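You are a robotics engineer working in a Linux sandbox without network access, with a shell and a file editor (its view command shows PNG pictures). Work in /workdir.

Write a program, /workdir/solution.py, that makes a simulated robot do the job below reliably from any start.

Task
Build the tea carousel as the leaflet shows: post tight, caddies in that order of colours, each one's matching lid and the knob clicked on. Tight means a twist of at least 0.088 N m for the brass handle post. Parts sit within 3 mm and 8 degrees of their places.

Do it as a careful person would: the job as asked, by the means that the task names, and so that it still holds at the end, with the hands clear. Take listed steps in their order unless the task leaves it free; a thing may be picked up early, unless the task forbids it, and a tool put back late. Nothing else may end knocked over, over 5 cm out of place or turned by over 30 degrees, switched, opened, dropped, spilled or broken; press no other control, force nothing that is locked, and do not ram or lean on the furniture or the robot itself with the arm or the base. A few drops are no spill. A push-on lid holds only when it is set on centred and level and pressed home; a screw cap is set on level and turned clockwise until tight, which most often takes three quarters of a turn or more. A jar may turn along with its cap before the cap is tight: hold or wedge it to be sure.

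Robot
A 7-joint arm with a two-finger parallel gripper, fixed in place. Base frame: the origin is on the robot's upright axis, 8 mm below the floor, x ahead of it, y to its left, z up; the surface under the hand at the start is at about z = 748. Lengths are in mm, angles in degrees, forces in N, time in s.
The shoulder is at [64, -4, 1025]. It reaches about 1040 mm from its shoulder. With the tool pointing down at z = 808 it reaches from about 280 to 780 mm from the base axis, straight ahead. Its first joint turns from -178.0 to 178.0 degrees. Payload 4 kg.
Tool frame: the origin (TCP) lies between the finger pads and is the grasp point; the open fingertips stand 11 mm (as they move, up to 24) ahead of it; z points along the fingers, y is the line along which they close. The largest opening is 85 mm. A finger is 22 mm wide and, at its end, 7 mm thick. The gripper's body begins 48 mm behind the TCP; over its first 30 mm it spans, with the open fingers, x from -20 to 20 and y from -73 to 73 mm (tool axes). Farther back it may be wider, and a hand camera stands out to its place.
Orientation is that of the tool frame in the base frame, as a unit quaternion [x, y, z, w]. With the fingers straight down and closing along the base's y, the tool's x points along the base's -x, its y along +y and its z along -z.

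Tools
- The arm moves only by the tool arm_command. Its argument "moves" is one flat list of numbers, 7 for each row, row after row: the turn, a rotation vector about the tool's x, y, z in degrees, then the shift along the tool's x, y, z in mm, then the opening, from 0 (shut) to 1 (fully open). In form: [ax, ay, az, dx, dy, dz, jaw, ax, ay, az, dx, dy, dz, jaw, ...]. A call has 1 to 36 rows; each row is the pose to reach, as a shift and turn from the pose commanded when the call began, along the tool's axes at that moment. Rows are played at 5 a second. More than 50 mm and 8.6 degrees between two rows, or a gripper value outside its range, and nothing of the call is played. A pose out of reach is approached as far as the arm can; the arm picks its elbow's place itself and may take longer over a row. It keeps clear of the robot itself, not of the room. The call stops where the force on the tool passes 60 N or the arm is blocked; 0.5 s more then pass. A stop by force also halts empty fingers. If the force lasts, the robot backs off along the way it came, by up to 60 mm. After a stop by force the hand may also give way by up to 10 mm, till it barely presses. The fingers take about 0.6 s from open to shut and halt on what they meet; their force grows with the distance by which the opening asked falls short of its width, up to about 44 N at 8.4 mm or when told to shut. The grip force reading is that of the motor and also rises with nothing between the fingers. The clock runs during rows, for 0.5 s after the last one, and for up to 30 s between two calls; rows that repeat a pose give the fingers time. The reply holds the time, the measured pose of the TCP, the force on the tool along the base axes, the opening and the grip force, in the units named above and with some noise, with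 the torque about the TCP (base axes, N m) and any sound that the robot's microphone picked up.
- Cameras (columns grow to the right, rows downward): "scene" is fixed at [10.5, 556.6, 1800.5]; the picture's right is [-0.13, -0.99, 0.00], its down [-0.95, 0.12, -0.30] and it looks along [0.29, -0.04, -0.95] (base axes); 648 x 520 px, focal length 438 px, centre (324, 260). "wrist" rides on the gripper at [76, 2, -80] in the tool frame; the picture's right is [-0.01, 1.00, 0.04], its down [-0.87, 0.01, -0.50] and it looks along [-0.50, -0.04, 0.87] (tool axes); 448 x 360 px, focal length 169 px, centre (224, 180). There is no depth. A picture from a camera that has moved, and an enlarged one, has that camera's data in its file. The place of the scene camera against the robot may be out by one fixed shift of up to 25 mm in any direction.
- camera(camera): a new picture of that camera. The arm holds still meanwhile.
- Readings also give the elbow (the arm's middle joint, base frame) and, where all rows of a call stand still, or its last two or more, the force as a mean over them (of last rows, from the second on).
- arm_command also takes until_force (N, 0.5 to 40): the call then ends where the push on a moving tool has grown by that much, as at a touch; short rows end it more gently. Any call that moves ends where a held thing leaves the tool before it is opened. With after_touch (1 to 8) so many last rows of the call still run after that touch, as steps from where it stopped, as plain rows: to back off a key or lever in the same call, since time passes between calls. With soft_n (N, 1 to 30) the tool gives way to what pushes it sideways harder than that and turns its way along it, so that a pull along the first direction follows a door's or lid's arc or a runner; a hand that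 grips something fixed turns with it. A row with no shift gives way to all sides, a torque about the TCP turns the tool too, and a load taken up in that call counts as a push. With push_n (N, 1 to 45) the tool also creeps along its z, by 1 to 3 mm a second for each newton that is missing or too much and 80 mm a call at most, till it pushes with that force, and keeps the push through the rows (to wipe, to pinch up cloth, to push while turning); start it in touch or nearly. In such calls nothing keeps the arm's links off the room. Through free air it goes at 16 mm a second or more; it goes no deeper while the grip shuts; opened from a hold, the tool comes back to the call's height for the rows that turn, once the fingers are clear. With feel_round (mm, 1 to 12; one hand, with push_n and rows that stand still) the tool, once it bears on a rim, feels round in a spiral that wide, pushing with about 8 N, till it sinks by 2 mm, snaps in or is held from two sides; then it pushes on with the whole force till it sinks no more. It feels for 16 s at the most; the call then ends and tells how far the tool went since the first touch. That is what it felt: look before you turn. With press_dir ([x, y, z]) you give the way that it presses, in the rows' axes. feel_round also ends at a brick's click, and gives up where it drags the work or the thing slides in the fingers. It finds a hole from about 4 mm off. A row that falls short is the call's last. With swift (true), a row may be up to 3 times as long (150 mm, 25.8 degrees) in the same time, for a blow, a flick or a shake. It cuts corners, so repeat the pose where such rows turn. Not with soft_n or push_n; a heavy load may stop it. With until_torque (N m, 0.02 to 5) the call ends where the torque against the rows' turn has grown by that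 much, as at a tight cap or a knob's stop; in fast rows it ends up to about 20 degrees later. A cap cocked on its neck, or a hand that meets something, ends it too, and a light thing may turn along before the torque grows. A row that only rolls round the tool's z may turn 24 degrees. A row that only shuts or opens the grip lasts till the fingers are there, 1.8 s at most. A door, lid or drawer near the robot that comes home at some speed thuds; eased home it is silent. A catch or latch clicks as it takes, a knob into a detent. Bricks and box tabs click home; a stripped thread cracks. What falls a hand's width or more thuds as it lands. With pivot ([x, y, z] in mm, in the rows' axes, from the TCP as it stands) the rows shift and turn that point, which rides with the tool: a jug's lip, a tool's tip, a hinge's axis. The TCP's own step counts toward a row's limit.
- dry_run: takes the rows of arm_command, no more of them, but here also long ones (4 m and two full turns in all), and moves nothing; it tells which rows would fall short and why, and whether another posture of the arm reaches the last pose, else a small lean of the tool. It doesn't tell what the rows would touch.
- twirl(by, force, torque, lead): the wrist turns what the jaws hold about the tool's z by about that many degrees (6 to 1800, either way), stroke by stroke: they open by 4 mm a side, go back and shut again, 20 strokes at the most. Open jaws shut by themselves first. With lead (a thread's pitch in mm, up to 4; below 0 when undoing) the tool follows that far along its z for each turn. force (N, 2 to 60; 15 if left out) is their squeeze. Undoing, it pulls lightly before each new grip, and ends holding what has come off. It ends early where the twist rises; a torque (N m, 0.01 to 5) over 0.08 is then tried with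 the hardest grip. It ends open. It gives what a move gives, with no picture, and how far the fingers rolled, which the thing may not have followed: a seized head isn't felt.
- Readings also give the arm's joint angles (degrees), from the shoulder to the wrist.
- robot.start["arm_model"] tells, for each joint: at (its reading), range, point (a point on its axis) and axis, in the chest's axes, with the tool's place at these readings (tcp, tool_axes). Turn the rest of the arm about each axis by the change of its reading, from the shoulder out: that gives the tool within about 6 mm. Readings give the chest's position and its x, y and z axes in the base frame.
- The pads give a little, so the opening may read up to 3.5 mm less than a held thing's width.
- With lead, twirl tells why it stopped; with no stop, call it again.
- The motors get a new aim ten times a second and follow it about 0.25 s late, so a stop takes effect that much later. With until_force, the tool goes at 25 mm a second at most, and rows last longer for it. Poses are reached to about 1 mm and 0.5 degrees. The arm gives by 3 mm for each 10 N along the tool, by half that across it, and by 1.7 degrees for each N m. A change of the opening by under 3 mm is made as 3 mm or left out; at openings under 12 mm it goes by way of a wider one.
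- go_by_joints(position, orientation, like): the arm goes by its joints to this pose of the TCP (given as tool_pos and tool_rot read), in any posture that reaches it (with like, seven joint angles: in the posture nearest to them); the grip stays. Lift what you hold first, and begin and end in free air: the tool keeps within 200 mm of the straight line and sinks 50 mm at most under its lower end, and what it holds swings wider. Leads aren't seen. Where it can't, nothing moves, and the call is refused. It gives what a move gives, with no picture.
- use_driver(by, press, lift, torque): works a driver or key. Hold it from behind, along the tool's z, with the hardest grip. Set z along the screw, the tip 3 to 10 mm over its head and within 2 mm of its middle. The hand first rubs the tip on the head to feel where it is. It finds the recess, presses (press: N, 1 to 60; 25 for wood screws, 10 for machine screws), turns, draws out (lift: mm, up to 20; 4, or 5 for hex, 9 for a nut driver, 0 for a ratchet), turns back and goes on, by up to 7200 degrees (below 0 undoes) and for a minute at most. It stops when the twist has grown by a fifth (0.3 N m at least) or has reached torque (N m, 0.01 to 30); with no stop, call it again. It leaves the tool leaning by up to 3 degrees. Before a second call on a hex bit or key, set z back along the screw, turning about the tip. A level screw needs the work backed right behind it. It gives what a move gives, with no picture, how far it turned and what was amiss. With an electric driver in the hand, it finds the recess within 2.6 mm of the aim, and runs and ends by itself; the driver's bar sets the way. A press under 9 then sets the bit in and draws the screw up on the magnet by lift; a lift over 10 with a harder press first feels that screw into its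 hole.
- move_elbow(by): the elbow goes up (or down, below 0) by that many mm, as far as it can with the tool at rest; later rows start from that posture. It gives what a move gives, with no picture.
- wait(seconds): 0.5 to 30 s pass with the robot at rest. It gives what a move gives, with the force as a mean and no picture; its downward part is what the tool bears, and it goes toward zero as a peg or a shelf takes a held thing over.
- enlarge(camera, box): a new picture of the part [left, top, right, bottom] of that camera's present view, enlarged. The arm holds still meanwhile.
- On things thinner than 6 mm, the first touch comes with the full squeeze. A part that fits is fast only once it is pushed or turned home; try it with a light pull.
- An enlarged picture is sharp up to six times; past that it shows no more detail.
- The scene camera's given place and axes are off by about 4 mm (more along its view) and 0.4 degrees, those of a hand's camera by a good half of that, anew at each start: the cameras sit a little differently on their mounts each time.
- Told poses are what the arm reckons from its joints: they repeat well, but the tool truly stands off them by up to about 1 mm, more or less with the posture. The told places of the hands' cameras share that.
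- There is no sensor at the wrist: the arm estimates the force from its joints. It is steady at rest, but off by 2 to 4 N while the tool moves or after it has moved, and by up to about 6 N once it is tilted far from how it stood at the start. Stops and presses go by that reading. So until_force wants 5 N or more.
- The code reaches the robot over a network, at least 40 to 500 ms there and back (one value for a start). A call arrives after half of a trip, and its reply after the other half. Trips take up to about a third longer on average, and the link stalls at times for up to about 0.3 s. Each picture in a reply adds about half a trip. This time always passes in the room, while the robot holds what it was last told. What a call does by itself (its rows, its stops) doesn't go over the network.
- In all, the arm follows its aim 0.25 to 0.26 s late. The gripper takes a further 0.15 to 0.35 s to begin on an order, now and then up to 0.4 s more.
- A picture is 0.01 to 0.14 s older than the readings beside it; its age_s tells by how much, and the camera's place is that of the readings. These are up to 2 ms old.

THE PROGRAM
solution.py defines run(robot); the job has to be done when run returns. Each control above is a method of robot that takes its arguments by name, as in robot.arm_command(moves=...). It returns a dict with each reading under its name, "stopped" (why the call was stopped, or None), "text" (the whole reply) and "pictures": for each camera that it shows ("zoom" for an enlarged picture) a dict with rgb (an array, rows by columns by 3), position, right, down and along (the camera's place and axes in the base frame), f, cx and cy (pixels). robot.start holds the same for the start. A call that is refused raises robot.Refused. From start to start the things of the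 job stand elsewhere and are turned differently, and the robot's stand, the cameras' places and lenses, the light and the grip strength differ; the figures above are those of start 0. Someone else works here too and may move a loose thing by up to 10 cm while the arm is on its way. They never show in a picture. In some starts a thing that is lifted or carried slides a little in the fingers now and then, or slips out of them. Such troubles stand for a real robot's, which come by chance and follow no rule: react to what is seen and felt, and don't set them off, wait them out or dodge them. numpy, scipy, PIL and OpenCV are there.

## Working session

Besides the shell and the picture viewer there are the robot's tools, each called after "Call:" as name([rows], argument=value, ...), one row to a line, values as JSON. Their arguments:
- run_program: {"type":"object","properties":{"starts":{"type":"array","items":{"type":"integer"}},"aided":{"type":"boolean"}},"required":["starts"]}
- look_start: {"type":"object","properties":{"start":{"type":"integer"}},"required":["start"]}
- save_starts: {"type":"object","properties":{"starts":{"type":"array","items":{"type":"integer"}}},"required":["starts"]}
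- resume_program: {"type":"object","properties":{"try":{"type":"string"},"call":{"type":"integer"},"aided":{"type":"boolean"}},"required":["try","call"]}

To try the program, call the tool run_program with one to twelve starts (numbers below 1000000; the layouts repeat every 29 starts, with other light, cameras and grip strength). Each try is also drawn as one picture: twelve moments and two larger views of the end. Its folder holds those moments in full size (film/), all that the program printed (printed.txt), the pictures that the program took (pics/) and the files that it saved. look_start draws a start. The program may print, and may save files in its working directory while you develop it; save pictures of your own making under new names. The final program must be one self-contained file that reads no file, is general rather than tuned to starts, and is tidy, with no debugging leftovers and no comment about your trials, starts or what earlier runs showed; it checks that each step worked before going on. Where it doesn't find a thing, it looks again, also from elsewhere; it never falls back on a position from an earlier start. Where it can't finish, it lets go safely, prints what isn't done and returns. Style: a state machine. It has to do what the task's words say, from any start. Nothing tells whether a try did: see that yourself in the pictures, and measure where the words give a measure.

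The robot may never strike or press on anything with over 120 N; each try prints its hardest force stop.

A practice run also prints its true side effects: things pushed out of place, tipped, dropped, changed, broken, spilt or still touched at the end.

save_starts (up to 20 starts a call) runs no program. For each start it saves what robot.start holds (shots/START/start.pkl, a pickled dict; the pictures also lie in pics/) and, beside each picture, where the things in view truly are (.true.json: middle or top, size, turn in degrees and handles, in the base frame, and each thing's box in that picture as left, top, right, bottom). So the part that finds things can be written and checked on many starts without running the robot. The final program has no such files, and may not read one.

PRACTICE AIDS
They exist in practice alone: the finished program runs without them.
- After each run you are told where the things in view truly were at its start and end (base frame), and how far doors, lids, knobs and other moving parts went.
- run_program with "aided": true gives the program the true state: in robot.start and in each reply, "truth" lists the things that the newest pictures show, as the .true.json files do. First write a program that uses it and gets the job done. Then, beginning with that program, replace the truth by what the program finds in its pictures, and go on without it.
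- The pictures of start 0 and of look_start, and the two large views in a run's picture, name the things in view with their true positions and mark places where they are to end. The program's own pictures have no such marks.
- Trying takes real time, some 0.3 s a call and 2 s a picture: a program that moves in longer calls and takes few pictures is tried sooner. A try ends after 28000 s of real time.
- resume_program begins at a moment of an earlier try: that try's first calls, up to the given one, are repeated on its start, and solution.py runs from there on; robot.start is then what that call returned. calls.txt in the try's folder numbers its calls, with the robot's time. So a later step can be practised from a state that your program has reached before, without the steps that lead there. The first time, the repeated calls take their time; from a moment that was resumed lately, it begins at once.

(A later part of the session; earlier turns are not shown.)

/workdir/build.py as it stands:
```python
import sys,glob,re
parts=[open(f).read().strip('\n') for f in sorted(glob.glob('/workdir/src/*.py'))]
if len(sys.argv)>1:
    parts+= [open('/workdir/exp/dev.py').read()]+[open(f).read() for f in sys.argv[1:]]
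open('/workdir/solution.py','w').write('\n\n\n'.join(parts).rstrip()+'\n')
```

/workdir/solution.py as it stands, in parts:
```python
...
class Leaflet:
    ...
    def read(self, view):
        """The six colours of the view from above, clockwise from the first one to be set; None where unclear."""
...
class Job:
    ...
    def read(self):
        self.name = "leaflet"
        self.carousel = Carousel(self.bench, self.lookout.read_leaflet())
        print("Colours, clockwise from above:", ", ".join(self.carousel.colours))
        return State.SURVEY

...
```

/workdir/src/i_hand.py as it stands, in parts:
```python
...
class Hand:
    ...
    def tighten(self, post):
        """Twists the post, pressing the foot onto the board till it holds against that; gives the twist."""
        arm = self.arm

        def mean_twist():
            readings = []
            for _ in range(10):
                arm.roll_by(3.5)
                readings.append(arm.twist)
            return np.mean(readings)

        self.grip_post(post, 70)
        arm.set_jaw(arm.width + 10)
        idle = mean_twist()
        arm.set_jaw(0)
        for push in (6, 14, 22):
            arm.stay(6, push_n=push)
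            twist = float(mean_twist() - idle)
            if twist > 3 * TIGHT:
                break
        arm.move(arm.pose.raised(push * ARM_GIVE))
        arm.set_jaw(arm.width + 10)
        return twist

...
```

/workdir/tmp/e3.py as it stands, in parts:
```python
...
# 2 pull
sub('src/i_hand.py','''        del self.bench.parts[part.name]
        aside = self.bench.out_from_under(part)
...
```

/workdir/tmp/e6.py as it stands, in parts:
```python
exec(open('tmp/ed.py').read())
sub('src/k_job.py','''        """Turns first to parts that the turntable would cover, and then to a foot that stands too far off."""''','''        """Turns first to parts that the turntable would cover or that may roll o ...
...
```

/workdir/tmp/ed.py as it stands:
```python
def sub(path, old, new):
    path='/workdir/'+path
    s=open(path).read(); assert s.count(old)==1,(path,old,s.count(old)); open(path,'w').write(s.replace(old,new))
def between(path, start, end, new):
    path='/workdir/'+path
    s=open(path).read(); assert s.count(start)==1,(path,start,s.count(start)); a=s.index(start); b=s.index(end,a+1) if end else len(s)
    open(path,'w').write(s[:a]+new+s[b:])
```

Call:
run_program(starts=[87,91,98,99,100,102,117,119,124,131], aided=true)

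```text
start 87: the program ran to its end; ended at 1606 s after 768 calls; force stops 0; side effects: none; picture: runs/037_start87/film.png
truly, at the start (base frame, mm): marble carousel foot middle [368.0, 583.0, 797.0], turned -176.0 degrees; steel bearing middle [19.0, 633.0, 761.0], turned 129.0 degrees; wooden turntable middle [153.0, 723.0, 778.0], turned 165.0 degrees; red tea caddy middle [671.0, 335.0, 776.0], turned -25.0 degrees; yellow tea caddy middle [258.0, 384.0, 785.0], turned 28.0 degrees; green tea caddy middle [482.0, 267.0, 785.0], turned 81.0 degrees; blue tea caddy middle [536.0, 324.0, 785.0], turned -169.0 degrees; white tea caddy middle [445.0, 149.0, 776.0], turned -165.0 degrees; black tea caddy middle [494.0, 522.0, 785.0], turned 54.0 degrees; brass handle post middle [71.0, 579.0, 768.0], turned 57.0 degrees; wooden knob middle [146.0, 520.0, 771.0], turned 82.0 degrees; red caddy lid middle [403.0, 326.0, 764.0], turned -16.0 degrees; yellow caddy lid middle [175.0, 433.0, 764.0], turned 35.0 degrees; green caddy lid middle [284.0, 307.0, 764.0], turned 60.0 degrees; blue caddy lid middle [417.0, 465.0, 764.0], turned 115.0 degrees; white caddy lid middle [327.0, 300.0, 764.0], turned 21.0 degrees
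truly, at the end (base frame, mm): wooden turntable middle [370.0, 587.0, 804.0], turned 42.0 degrees; red tea caddy middle [427.0, 569.0, 819.0], turned 1.0 degrees; yellow tea caddy middle [415.0, 626.0, 819.0], turned -128.0 degrees; green tea caddy middle [359.0, 644.0, 819.0], turned 90.0 degrees; blue tea caddy middle [315.0, 604.0, 819.0], turned -161.0 degrees; white tea caddy middle [328.0, 548.0, 819.0], turned 68.0 degrees; black tea caddy middle [384.0, 530.0, 819.0], turned 154.0 degrees; brass handle post middle [370.0, 587.0, 863.0], turned -139.0 degrees; wooden knob middle [370.0, 587.0, 906.0], turned -44.0 degrees; red caddy lid middle [427.0, 569.0, 845.0], turned 76.0 degrees; yellow caddy lid middle [415.0, 626.0, 845.0], turned 8.0 degrees; green caddy lid middle [359.0, 644.0, 845.0], turned -2.0 degrees; blue caddy lid middle [315.0, 604.0, 845.0], turned 57.0 degrees; white caddy lid middle [328.0, 548.0, 845.0], turned -128.0 degrees; black caddy lid middle [384.0, 530.0, 845.0], turned 48.0 degrees; tea carousel board middle [288.0, 522.0, 752.0], turned -46.0 degrees
Colours, clockwise from above: green, yellow, red, black, white, blue
The post took a twist of 0.37 N m.
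Setback in LIFT (yellow lid): the yellow lid slipped out of the fingers
The carousel is built.

start 91: the program ran to its end; ended at 1734 s after 772 calls; force stops 0; side effects: none; picture: runs/037_start91/film.png
truly, at the start (base frame, mm): marble carousel foot middle [610.0, 368.0, 794.0], turned -12.0 degrees; steel bearing middle [356.0, 673.0, 753.0], turned -122.0 degrees; wooden turntable middle [554.0, 563.0, 772.0], turned 163.0 degrees; green tea caddy middle [528.0, 243.0, 780.0], turned -47.0 degrees; yellow tea caddy middle [670.0, 54.0, 780.0], turned -126.0 degrees; red tea caddy middle [602.0, 179.0, 780.0], turned -103.0 degrees; blue tea caddy middle [541.0, 128.0, 780.0], turned 98.0 degrees; white tea caddy middle [404.0, 265.0, 780.0], turned 28.0 degrees; black tea caddy middle [619.0, 248.0, 780.0], turned -132.0 degrees; brass handle post middle [334.0, 474.0, 757.0], turned -176.0 degrees; wooden knob middle [394.0, 475.0, 765.0], turned -17.0 degrees; green caddy lid middle [376.0, 330.0, 757.0], turned 68.0 degrees; yellow caddy lid middle [420.0, 33.0, 757.0], turned -117.0 degrees; red caddy lid middle [681.0, 8.0, 753.0], turned 13.0 degrees; blue caddy lid middle [391.0, -50.0, 748.0], turned -84.0 degrees; white caddy lid middle [547.0, -46.0, 748.0], turned -48.0 degrees
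truly, at the end (base frame, mm): wooden turntable middle [606.0, 375.0, 801.0], turned -111.0 degrees; green tea caddy middle [647.0, 325.0, 817.0], turned -42.0 degrees; yellow tea caddy middle [670.0, 385.0, 817.0], turned 91.0 degrees; red tea caddy middle [629.0, 435.0, 817.0], turned -173.0 degrees; blue tea caddy middle [565.0, 425.0, 817.0], turned -29.0 degrees; white tea caddy middle [543.0, 364.0, 817.0], turned 33.0 degrees; black tea caddy middle [583.0, 315.0, 817.0], turned 71.0 degrees; brass handle post middle [606.0, 375.0, 866.0], turned 4.0 degrees; wooden knob middle [606.0, 375.0, 913.0], turned -148.0 degrees; green caddy lid middle [647.0, 325.0, 846.0], turned 3.0 degrees; yellow caddy lid middle [670.0, 385.0, 846.0], turned 167.0 degrees; red caddy lid middle [629.0, 435.0, 846.0], turned -27.0 degrees; blue caddy lid middle [565.0, 425.0, 846.0], turned 152.0 degrees; white caddy lid middle [543.0, 364.0, 846.0], turned 22.0 degrees; black caddy lid middle [583.0, 315.0, 846.0], turned 15.0 degrees; tea carousel board middle [495.0, 356.0, 745.0], turned -85.0 degrees
Colours, clockwise from above: red, yellow, green, black, white, blue
The post took a twist of 0.37 N m.
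Setback in PICK (knob): the knob is not where it was expected
The carousel is built.

start 98: the program ran to its end; ended at 1578 s after 749 calls; force stops 0; side effects: none; picture: runs/037_start98/film.png
truly, at the start (base frame, mm): marble carousel foot middle [401.0, 514.0, 781.0], turned -58.0 degrees; steel bearing middle [66.0, 692.0, 744.0], turned -67.0 degrees; wooden turntable middle [267.0, 727.0, 761.0], turned -134.0 degrees; red tea caddy middle [524.0, 656.0, 752.0], turned 131.0 degrees; yellow tea caddy middle [578.0, 442.0, 769.0], turned 23.0 degrees; green tea caddy middle [481.0, 425.0, 769.0], turned 133.0 degrees; blue tea caddy middle [703.0, 268.0, 760.0], turned 47.0 degrees; white tea caddy middle [595.0, 350.0, 769.0], turned -8.0 degrees; black tea caddy middle [263.0, 432.0, 769.0], turned -72.0 degrees; brass handle post middle [183.0, 614.0, 751.0], turned -149.0 degrees; wooden knob middle [121.0, 561.0, 746.0], turned -18.0 degrees; red caddy lid middle [597.0, 237.0, 748.0], turned 176.0 degrees; yellow caddy lid middle [476.0, 179.0, 748.0], turned 166.0 degrees; green caddy lid middle [543.0, 290.0, 748.0], turned -25.0 degrees; blue caddy lid middle [352.0, 272.0, 744.0], turned 77.0 degrees; white caddy lid middle [227.0, 505.0, 748.0], turned -5.0 degrees
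truly, at the end (base frame, mm): wooden turntable middle [395.0, 517.0, 788.0], turned 65.0 degrees; red tea caddy middle [428.0, 469.0, 803.0], turned 11.0 degrees; yellow tea caddy middle [453.0, 522.0, 803.0], turned 9.0 degrees; green tea caddy middle [420.0, 570.0, 803.0], turned -168.0 degrees; blue tea caddy middle [360.0, 566.0, 803.0], turned -86.0 degrees; white tea caddy middle [336.0, 513.0, 803.0], turned 55.0 degrees; black tea caddy middle [369.0, 464.0, 803.0], turned 142.0 degrees; brass handle post middle [395.0, 517.0, 848.0], turned 146.0 degrees; wooden knob middle [395.0, 517.0, 891.0], turned 40.0 degrees; red caddy lid middle [428.0, 469.0, 830.0], turned 31.0 degrees; yellow caddy lid middle [453.0, 522.0, 830.0], turned 81.0 degrees; green caddy lid middle [420.0, 570.0, 830.0], turned -36.0 degrees; blue caddy lid middle [360.0, 566.0, 830.0], turned -141.0 degrees; white caddy lid middle [336.0, 513.0, 830.0], turned 106.0 degrees; black caddy lid middle [369.0, 464.0, 830.0], turned 77.0 degrees; tea carousel board middle [379.0, 509.0, 736.0], turned -52.0 degrees
Colours, clockwise from above: green, yellow, red, black, white, blue
The post took a twist of 0.26 N m.
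The carousel is built.

start 99: the program ran to its end; ended at 1505 s after 702 calls; force stops 0; side effects: none; picture: runs/037_start99/film.png
truly, at the start (base frame, mm): marble carousel foot middle [291.0, 530.0, 787.0], turned -63.0 degrees; steel bearing middle [-1.0, 624.0, 747.0], turned -69.0 degrees; wooden turntable middle [191.0, 692.0, 765.0], turned 43.0 degrees; green tea caddy middle [509.0, 168.0, 765.0], turned 60.0 degrees; yellow tea caddy middle [555.0, 418.0, 773.0], turned 118.0 degrees; red tea caddy middle [490.0, 481.0, 773.0], turned -62.0 degrees; blue tea caddy middle [601.0, 336.0, 773.0], turned -94.0 degrees; white tea caddy middle [158.0, 503.0, 773.0], turned -64.0 degrees; black tea caddy middle [215.0, 351.0, 769.0], turned 110.0 degrees; brass handle post middle [206.0, 447.0, 754.0], turned 165.0 degrees; wooden knob middle [76.0, 539.0, 758.0], turned -31.0 degrees; green caddy lid middle [404.0, 311.0, 750.0], turned -121.0 degrees; yellow caddy lid middle [395.0, 199.0, 750.0], turned -161.0 degrees; red caddy lid middle [375.0, 388.0, 750.0], turned -33.0 degrees; blue caddy lid middle [310.0, 293.0, 750.0], turned -104.0 degrees; white caddy lid middle [505.0, 298.0, 750.0], turned 76.0 degrees
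truly, at the end (base frame, mm): wooden turntable middle [291.0, 532.0, 794.0], turned 9.0 degrees; green tea caddy middle [250.0, 581.0, 810.0], turned -129.0 degrees; yellow tea caddy middle [228.0, 522.0, 810.0], turned 139.0 degrees; red tea caddy middle [268.0, 474.0, 810.0], turned -69.0 degrees; blue tea caddy middle [330.0, 483.0, 810.0], turned 94.0 degrees; white tea caddy middle [354.0, 542.0, 810.0], turned -117.0 degrees; black tea caddy middle [313.0, 593.0, 810.0], turned 90.0 degrees; brass handle post middle [291.0, 532.0, 859.0], turned 21.0 degrees; wooden knob middle [291.0, 532.0, 905.0], turned -93.0 degrees; green caddy lid middle [250.0, 581.0, 839.0], turned -65.0 degrees; yellow caddy lid middle [228.0, 522.0, 839.0], turned 165.0 degrees; red caddy lid middle [268.0, 474.0, 839.0], turned 141.0 degrees; blue caddy lid middle [330.0, 483.0, 839.0], turned -96.0 degrees; white caddy lid middle [354.0, 542.0, 839.0], turned 173.0 degrees; black caddy lid middle [313.0, 593.0, 839.0], turned 119.0 degrees; tea carousel board middle [293.0, 515.0, 738.0], turned -46.0 degrees
Colours, clockwise from above: red, yellow, green, black, white, blue
Setback in PICK (bearing): the fingers met something beside the bearing
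The post took a twist of 0.58 N m.
The carousel is built.

start 100: the program ran to its end; ended at 1688 s after 688 calls; force stops 0; side effects: none; picture: runs/037_start100/film.png
truly, at the start (base frame, mm): marble carousel foot middle [616.0, 275.0, 784.0], turned -67.0 degrees; steel bearing middle [406.0, 565.0, 747.0], turned -54.0 degrees; wooden turntable middle [575.0, 474.0, 764.0], turned -92.0 degrees; green tea caddy middle [686.0, -119.0, 763.0], turned -108.0 degrees; yellow tea caddy middle [514.0, -127.0, 763.0], turned 55.0 degrees; red tea caddy middle [683.0, 80.0, 772.0], turned -160.0 degrees; blue tea caddy middle [720.0, -4.0, 767.0], turned -4.0 degrees; white tea caddy middle [577.0, 127.0, 772.0], turned -79.0 degrees; black tea caddy middle [438.0, 247.0, 772.0], turned 103.0 degrees; brass handle post middle [403.0, 477.0, 755.0], turned 71.0 degrees; wooden knob middle [388.0, 382.0, 758.0], turned 144.0 degrees; green caddy lid middle [495.0, -28.0, 751.0], turned 101.0 degrees; yellow caddy lid middle [420.0, -121.0, 743.0], turned -111.0 degrees; red caddy lid middle [402.0, 70.0, 751.0], turned 58.0 degrees; blue caddy lid middle [486.0, 116.0, 751.0], turned -40.0 degrees; white caddy lid middle [585.0, 70.0, 751.0], turned 32.0 degrees
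truly, at the end (base frame, mm): wooden turntable middle [619.0, 276.0, 790.0], turned -74.0 degrees; green tea caddy middle [635.0, 220.0, 805.0], turned -157.0 degrees; yellow tea caddy middle [676.0, 261.0, 805.0], turned 7.0 degrees; red tea caddy middle [660.0, 317.0, 805.0], turned 108.0 degrees; blue tea caddy middle [604.0, 331.0, 805.0], turned -81.0 degrees; white tea caddy middle [563.0, 290.0, 805.0], turned -49.0 degrees; black tea caddy middle [578.0, 234.0, 805.0], turned -170.0 degrees; brass handle post middle [619.0, 276.0, 849.0], turned -163.0 degrees; wooden knob middle [619.0, 276.0, 892.0], turned 23.0 degrees; green caddy lid middle [635.0, 220.0, 831.0], turned -48.0 degrees; yellow caddy lid middle [676.0, 261.0, 831.0], turned 161.0 degrees; red caddy lid middle [660.0, 317.0, 831.0], turned 28.0 degrees; blue caddy lid middle [604.0, 331.0, 831.0], turned -25.0 degrees; white caddy lid middle [563.0, 290.0, 831.0], turned 124.0 degrees; black caddy lid middle [578.0, 234.0, 831.0], turned 129.0 degrees; tea carousel board middle [541.0, 262.0, 739.0], turned -89.0 degrees
Colours, clockwise from above: red, yellow, green, black, white, blue
The post took a twist of 0.50 N m.
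The carousel is built.

start 102: the program ran to its end; ended at 1815 s after 764 calls; force stops 0; side effects: none; picture: runs/037_start102/film.png
truly, at the start (base frame, mm): marble carousel foot middle [287.0, 666.0, 796.0], turned -51.0 degrees; steel bearing middle [23.0, 714.0, 754.0], turned -82.0 degrees; wooden turntable middle [151.0, 806.0, 774.0], turned -8.0 degrees; blue tea caddy middle [396.0, 454.0, 782.0], turned -139.0 degrees; yellow tea caddy middle [535.0, 336.0, 774.0], turned -137.0 degrees; red tea caddy middle [375.0, 583.0, 782.0], turned -94.0 degrees; green tea caddy middle [491.0, 263.0, 774.0], turned 77.0 degrees; white tea caddy middle [475.0, 619.0, 782.0], turned 72.0 degrees; black tea caddy middle [105.0, 536.0, 779.0], turned 17.0 degrees; brass handle post middle [186.0, 534.0, 763.0], turned 52.0 degrees; wooden knob middle [-19.0, 668.0, 767.0], turned -29.0 degrees; blue caddy lid middle [462.0, 385.0, 758.0], turned -6.0 degrees; yellow caddy lid middle [399.0, 319.0, 758.0], turned -59.0 degrees; red caddy lid middle [522.0, 506.0, 758.0], turned -21.0 degrees; green caddy lid middle [260.0, 486.0, 758.0], turned 50.0 degrees; white caddy lid middle [630.0, 420.0, 750.0], turned 135.0 degrees
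truly, at the end (base frame, mm): wooden turntable middle [278.0, 645.0, 804.0], turned 114.0 degrees; blue tea caddy middle [345.0, 639.0, 821.0], turned -135.0 degrees; yellow tea caddy middle [318.0, 699.0, 821.0], turned -44.0 degrees; red tea caddy middle [251.0, 707.0, 821.0], turned 149.0 degrees; green tea caddy middle [211.0, 652.0, 821.0], turned 173.0 degrees; white tea caddy middle [239.0, 592.0, 821.0], turned 16.0 degrees; black tea caddy middle [306.0, 583.0, 821.0], turned 28.0 degrees; brass handle post middle [277.0, 645.0, 872.0], turned 81.0 degrees; wooden knob middle [277.0, 645.0, 921.0], turned 6.0 degrees; blue caddy lid middle [345.0, 639.0, 851.0], turned 141.0 degrees; yellow caddy lid middle [318.0, 699.0, 851.0], turned -35.0 degrees; red caddy lid middle [251.0, 707.0, 851.0], turned -26.0 degrees; green caddy lid middle [211.0, 652.0, 851.0], turned -13.0 degrees; white caddy lid middle [239.0, 592.0, 851.0], turned -168.0 degrees; black caddy lid middle [306.0, 583.0, 851.0], turned -75.0 degrees; tea carousel board middle [265.0, 631.0, 746.0], turned -39.0 degrees
Colours, clockwise from above: red, yellow, blue, black, white, green
The post took a twist of 0.39 N m.
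The carousel is built.

start 117: the program ran to its end; ended at 1377 s after 646 calls; force stops 0; side effects: none; picture: runs/037_start117/film.png
truly, at the start (base frame, mm): marble carousel foot middle [558.0, 206.0, 803.0], turned -87.0 degrees; steel bearing middle [432.0, 581.0, 753.0], turned 100.0 degrees; wooden turntable middle [623.0, 419.0, 780.0], turned -55.0 degrees; red tea caddy middle [675.0, -31.0, 789.0], turned -8.0 degrees; yellow tea caddy middle [625.0, -189.0, 780.0], turned -97.0 degrees; green tea caddy middle [672.0, 200.0, 789.0], turned 96.0 degrees; blue tea caddy middle [394.0, -58.0, 789.0], turned -80.0 degrees; white tea caddy middle [714.0, -96.0, 785.0], turned 84.0 degrees; black tea caddy middle [671.0, 76.0, 789.0], turned -119.0 degrees; brass handle post middle [393.0, 437.0, 768.0], turned 103.0 degrees; wooden knob middle [416.0, 279.0, 774.0], turned 87.0 degrees; red caddy lid middle [424.0, -206.0, 757.0], turned -88.0 degrees; yellow caddy lid middle [512.0, 71.0, 765.0], turned -170.0 degrees; green caddy lid middle [412.0, -131.0, 765.0], turned 72.0 degrees; blue caddy lid middle [416.0, 155.0, 765.0], turned -61.0 degrees; white caddy lid middle [426.0, 62.0, 765.0], turned 148.0 degrees
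truly, at the end (base frame, mm): wooden turntable middle [556.0, 205.0, 810.0], turned -99.0 degrees; red tea caddy middle [566.0, 270.0, 827.0], turned 114.0 degrees; yellow tea caddy middle [506.0, 247.0, 827.0], turned -47.0 degrees; green tea caddy middle [496.0, 182.0, 827.0], turned 132.0 degrees; blue tea caddy middle [547.0, 140.0, 827.0], turned 106.0 degrees; white tea caddy middle [608.0, 165.0, 827.0], turned 178.0 degrees; black tea caddy middle [618.0, 230.0, 827.0], turned -47.0 degrees; brass handle post middle [556.0, 206.0, 876.0], turned 93.0 degrees; wooden knob middle [556.0, 206.0, 925.0], turned -65.0 degrees; red caddy lid middle [566.0, 270.0, 856.0], turned 38.0 degrees; yellow caddy lid middle [506.0, 247.0, 856.0], turned 62.0 degrees; green caddy lid middle [496.0, 182.0, 856.0], turned -162.0 degrees; blue caddy lid middle [547.0, 140.0, 857.0], turned -130.0 degrees; white caddy lid middle [608.0, 165.0, 856.0], turned 109.0 degrees; black caddy lid middle [618.0, 230.0, 856.0], turned 100.0 degrees; tea carousel board middle [547.0, 190.0, 753.0], turned -91.0 degrees
Colours, clockwise from above: green, yellow, red, black, white, blue
The post took a twist of 0.91 N m.
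The carousel is built.

start 119: the program ran to its end; ended at 1941 s after 758 calls; force stops 0; side effects: none; picture: runs/037_start119/film.png
truly, at the start (base frame, mm): marble carousel foot middle [265.0, 613.0, 781.0], turned -44.0 degrees; steel bearing middle [-38.0, 764.0, 744.0], turned -101.0 degrees; wooden turntable middle [153.0, 792.0, 761.0], turned -61.0 degrees; red tea caddy middle [555.0, 461.0, 769.0], turned -148.0 degrees; yellow tea caddy middle [354.0, 413.0, 769.0], turned -157.0 degrees; green tea caddy middle [452.0, 655.0, 758.0], turned -69.0 degrees; blue tea caddy middle [504.0, 507.0, 769.0], turned 161.0 degrees; white tea caddy middle [394.0, 207.0, 760.0], turned 119.0 degrees; black tea caddy middle [439.0, 461.0, 769.0], turned -50.0 degrees; brass handle post middle [93.0, 600.0, 751.0], turned 158.0 degrees; wooden knob middle [388.0, 544.0, 755.0], turned 84.0 degrees; red caddy lid middle [291.0, 475.0, 747.0], turned -143.0 degrees; yellow caddy lid middle [147.0, 517.0, 747.0], turned -31.0 degrees; green caddy lid middle [537.0, 315.0, 739.0], turned 69.0 degrees; blue caddy lid middle [364.0, 258.0, 747.0], turned -165.0 degrees; white caddy lid middle [439.0, 261.0, 739.0], turned -39.0 degrees
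truly, at the end (base frame, mm): wooden turntable middle [267.0, 615.0, 788.0], turned -86.0 degrees; red tea caddy middle [320.0, 589.0, 803.0], turned 18.0 degrees; yellow tea caddy middle [317.0, 649.0, 803.0], turned -126.0 degrees; green tea caddy middle [263.0, 675.0, 803.0], turned -80.0 degrees; blue tea caddy middle [214.0, 641.0, 803.0], turned 178.0 degrees; white tea caddy middle [218.0, 581.0, 803.0], turned -14.0 degrees; black tea caddy middle [271.0, 555.0, 803.0], turned 12.0 degrees; brass handle post middle [266.0, 616.0, 848.0], turned 25.0 degrees; wooden knob middle [266.0, 616.0, 892.0], turned 99.0 degrees; red caddy lid middle [320.0, 589.0, 830.0], turned -154.0 degrees; yellow caddy lid middle [317.0, 649.0, 830.0], turned -26.0 degrees; green caddy lid middle [263.0, 675.0, 830.0], turned -121.0 degrees; blue caddy lid middle [214.0, 641.0, 830.0], turned 50.0 degrees; white caddy lid middle [218.0, 581.0, 830.0], turned -167.0 degrees; black caddy lid middle [271.0, 555.0, 830.0], turned -4.0 degrees; tea carousel board middle [261.0, 602.0, 736.0], turned -50.0 degrees
Colours, clockwise from above: green, yellow, red, black, white, blue
The post took a twist of 0.50 N m.
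The carousel is built.

start 124: the program ran to its end; ended at 2211 s after 852 calls; force stops 0; side effects: none; picture: runs/037_start124/film.png
truly, at the start (base frame, mm): marble carousel foot middle [404.0, 528.0, 792.0], turned -67.0 degrees; steel bearing middle [124.0, 699.0, 753.0], turned 127.0 degrees; wooden turntable middle [282.0, 732.0, 771.0], turned -65.0 degrees; green tea caddy middle [524.0, 566.0, 779.0], turned 177.0 degrees; yellow tea caddy middle [460.0, 434.0, 779.0], turned -17.0 degrees; red tea caddy middle [695.0, 475.0, 762.0], turned 128.0 degrees; blue tea caddy middle [538.0, 120.0, 770.0], turned 169.0 degrees; white tea caddy middle [768.0, 289.0, 762.0], turned 40.0 degrees; black tea caddy middle [579.0, 353.0, 779.0], turned 98.0 degrees; brass handle post middle [341.0, 450.0, 761.0], turned -47.0 degrees; wooden knob middle [169.0, 626.0, 764.0], turned 50.0 degrees; green caddy lid middle [396.0, 281.0, 757.0], turned -166.0 degrees; yellow caddy lid middle [572.0, 468.0, 757.0], turned 176.0 degrees; red caddy lid middle [467.0, 172.0, 757.0], turned -166.0 degrees; blue caddy lid middle [339.0, 354.0, 757.0], turned -149.0 degrees; white caddy lid middle [644.0, 256.0, 755.0], turned -43.0 degrees
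truly, at the end (base frame, mm): wooden turntable middle [407.0, 532.0, 799.0], turned -43.0 degrees; green tea caddy middle [452.0, 489.0, 815.0], turned -112.0 degrees; yellow tea caddy middle [468.0, 550.0, 815.0], turned 172.0 degrees; red tea caddy middle [422.0, 593.0, 815.0], turned 95.0 degrees; blue tea caddy middle [361.0, 574.0, 815.0], turned -176.0 degrees; white tea caddy middle [347.0, 514.0, 815.0], turned 141.0 degrees; black tea caddy middle [393.0, 471.0, 815.0], turned 170.0 degrees; brass handle post middle [407.0, 532.0, 863.0], turned 9.0 degrees; wooden knob middle [407.0, 532.0, 909.0], turned -45.0 degrees; green caddy lid middle [452.0, 489.0, 844.0], turned 122.0 degrees; yellow caddy lid middle [468.0, 550.0, 844.0], turned -166.0 degrees; red caddy lid middle [422.0, 593.0, 844.0], turned -57.0 degrees; blue caddy lid middle [361.0, 574.0, 844.0], turned 6.0 degrees; white caddy lid middle [347.0, 514.0, 844.0], turned -10.0 degrees; black caddy lid middle [393.0, 471.0, 844.0], turned -50.0 degrees; tea carousel board middle [394.0, 513.0, 744.0], turned -52.0 degrees
Colours, clockwise from above: red, yellow, green, black, white, blue
The post took a twist of 0.52 N m.
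The carousel is built.

start 131: the program ran to its end; ended at 1767 s after 767 calls; force stops 0; side effects: none; picture: runs/037_start131/film.png
truly, at the start (base frame, mm): marble carousel foot middle [287.0, 666.0, 796.0], turned -51.0 degrees; steel bearing middle [23.0, 714.0, 754.0], turned -82.0 degrees; wooden turntable middle [151.0, 806.0, 774.0], turned -8.0 degrees; blue tea caddy middle [396.0, 454.0, 782.0], turned -139.0 degrees; yellow tea caddy middle [535.0, 336.0, 774.0], turned -137.0 degrees; red tea caddy middle [375.0, 583.0, 782.0], turned -94.0 degrees; green tea caddy middle [491.0, 263.0, 774.0], turned 77.0 degrees; white tea caddy middle [475.0, 619.0, 782.0], turned 72.0 degrees; black tea caddy middle [101.0, 531.0, 778.0], turned 20.0 degrees; brass handle post middle [187.0, 534.0, 763.0], turned 52.0 degrees; wooden knob middle [-19.0, 668.0, 767.0], turned -29.0 degrees; blue caddy lid middle [462.0, 385.0, 758.0], turned -6.0 degrees; yellow caddy lid middle [399.0, 319.0, 758.0], turned -59.0 degrees; red caddy lid middle [522.0, 506.0, 758.0], turned -21.0 degrees; green caddy lid middle [260.0, 486.0, 758.0], turned 50.0 degrees; white caddy lid middle [630.0, 420.0, 750.0], turned 135.0 degrees
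truly, at the end (base frame, mm): wooden turntable middle [279.0, 649.0, 804.0], turned -62.0 degrees; blue tea caddy middle [346.0, 647.0, 821.0], turned -173.0 degrees; yellow tea caddy middle [315.0, 706.0, 821.0], turned 23.0 degrees; red tea caddy middle [249.0, 708.0, 821.0], turned 153.0 degrees; green tea caddy middle [213.0, 652.0, 821.0], turned -105.0 degrees; white tea caddy middle [244.0, 593.0, 821.0], turned 24.0 degrees; black tea caddy middle [311.0, 589.0, 821.0], turned 49.0 degrees; brass handle post middle [279.0, 649.0, 872.0], turned 10.0 degrees; wooden knob middle [279.0, 649.0, 921.0], turned -123.0 degrees; blue caddy lid middle [346.0, 647.0, 851.0], turned -81.0 degrees; yellow caddy lid middle [315.0, 706.0, 851.0], turned 151.0 degrees; red caddy lid middle [249.0, 708.0, 851.0], turned -23.0 degrees; green caddy lid middle [213.0, 652.0, 851.0], turned -70.0 degrees; white caddy lid middle [244.0, 593.0, 851.0], turned -165.0 degrees; black caddy lid middle [311.0, 589.0, 851.0], turned -87.0 degrees; tea carousel board middle [265.0, 631.0, 746.0], turned -39.0 degrees
Colours, clockwise from above: red, yellow, blue, black, white, green
The post took a twist of 0.33 N m.
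The carousel is built.
```

```bash
cd /workdir && python3 - <<'E'
exec(open('tmp/ed.py').read())
sub('src/i_hand.py','for push in (6, 14, 22):','for push in (2, 12, 22):')
E
python3 build.py && python3 tmp/lint.py; awk 'length>121' solution.py | head; grep -n -i -E "open\(|pickle|truth|start [0-9]|\brun [0-9]|earlier|debug" solution.py; cp solution.py tmp/final_a.py
```

```text
undefined run {'setback'}
2419 lines
1874:            view = self.look_at(guess, 32, [earlier.pose.R[:, 2] for earlier in views])
```

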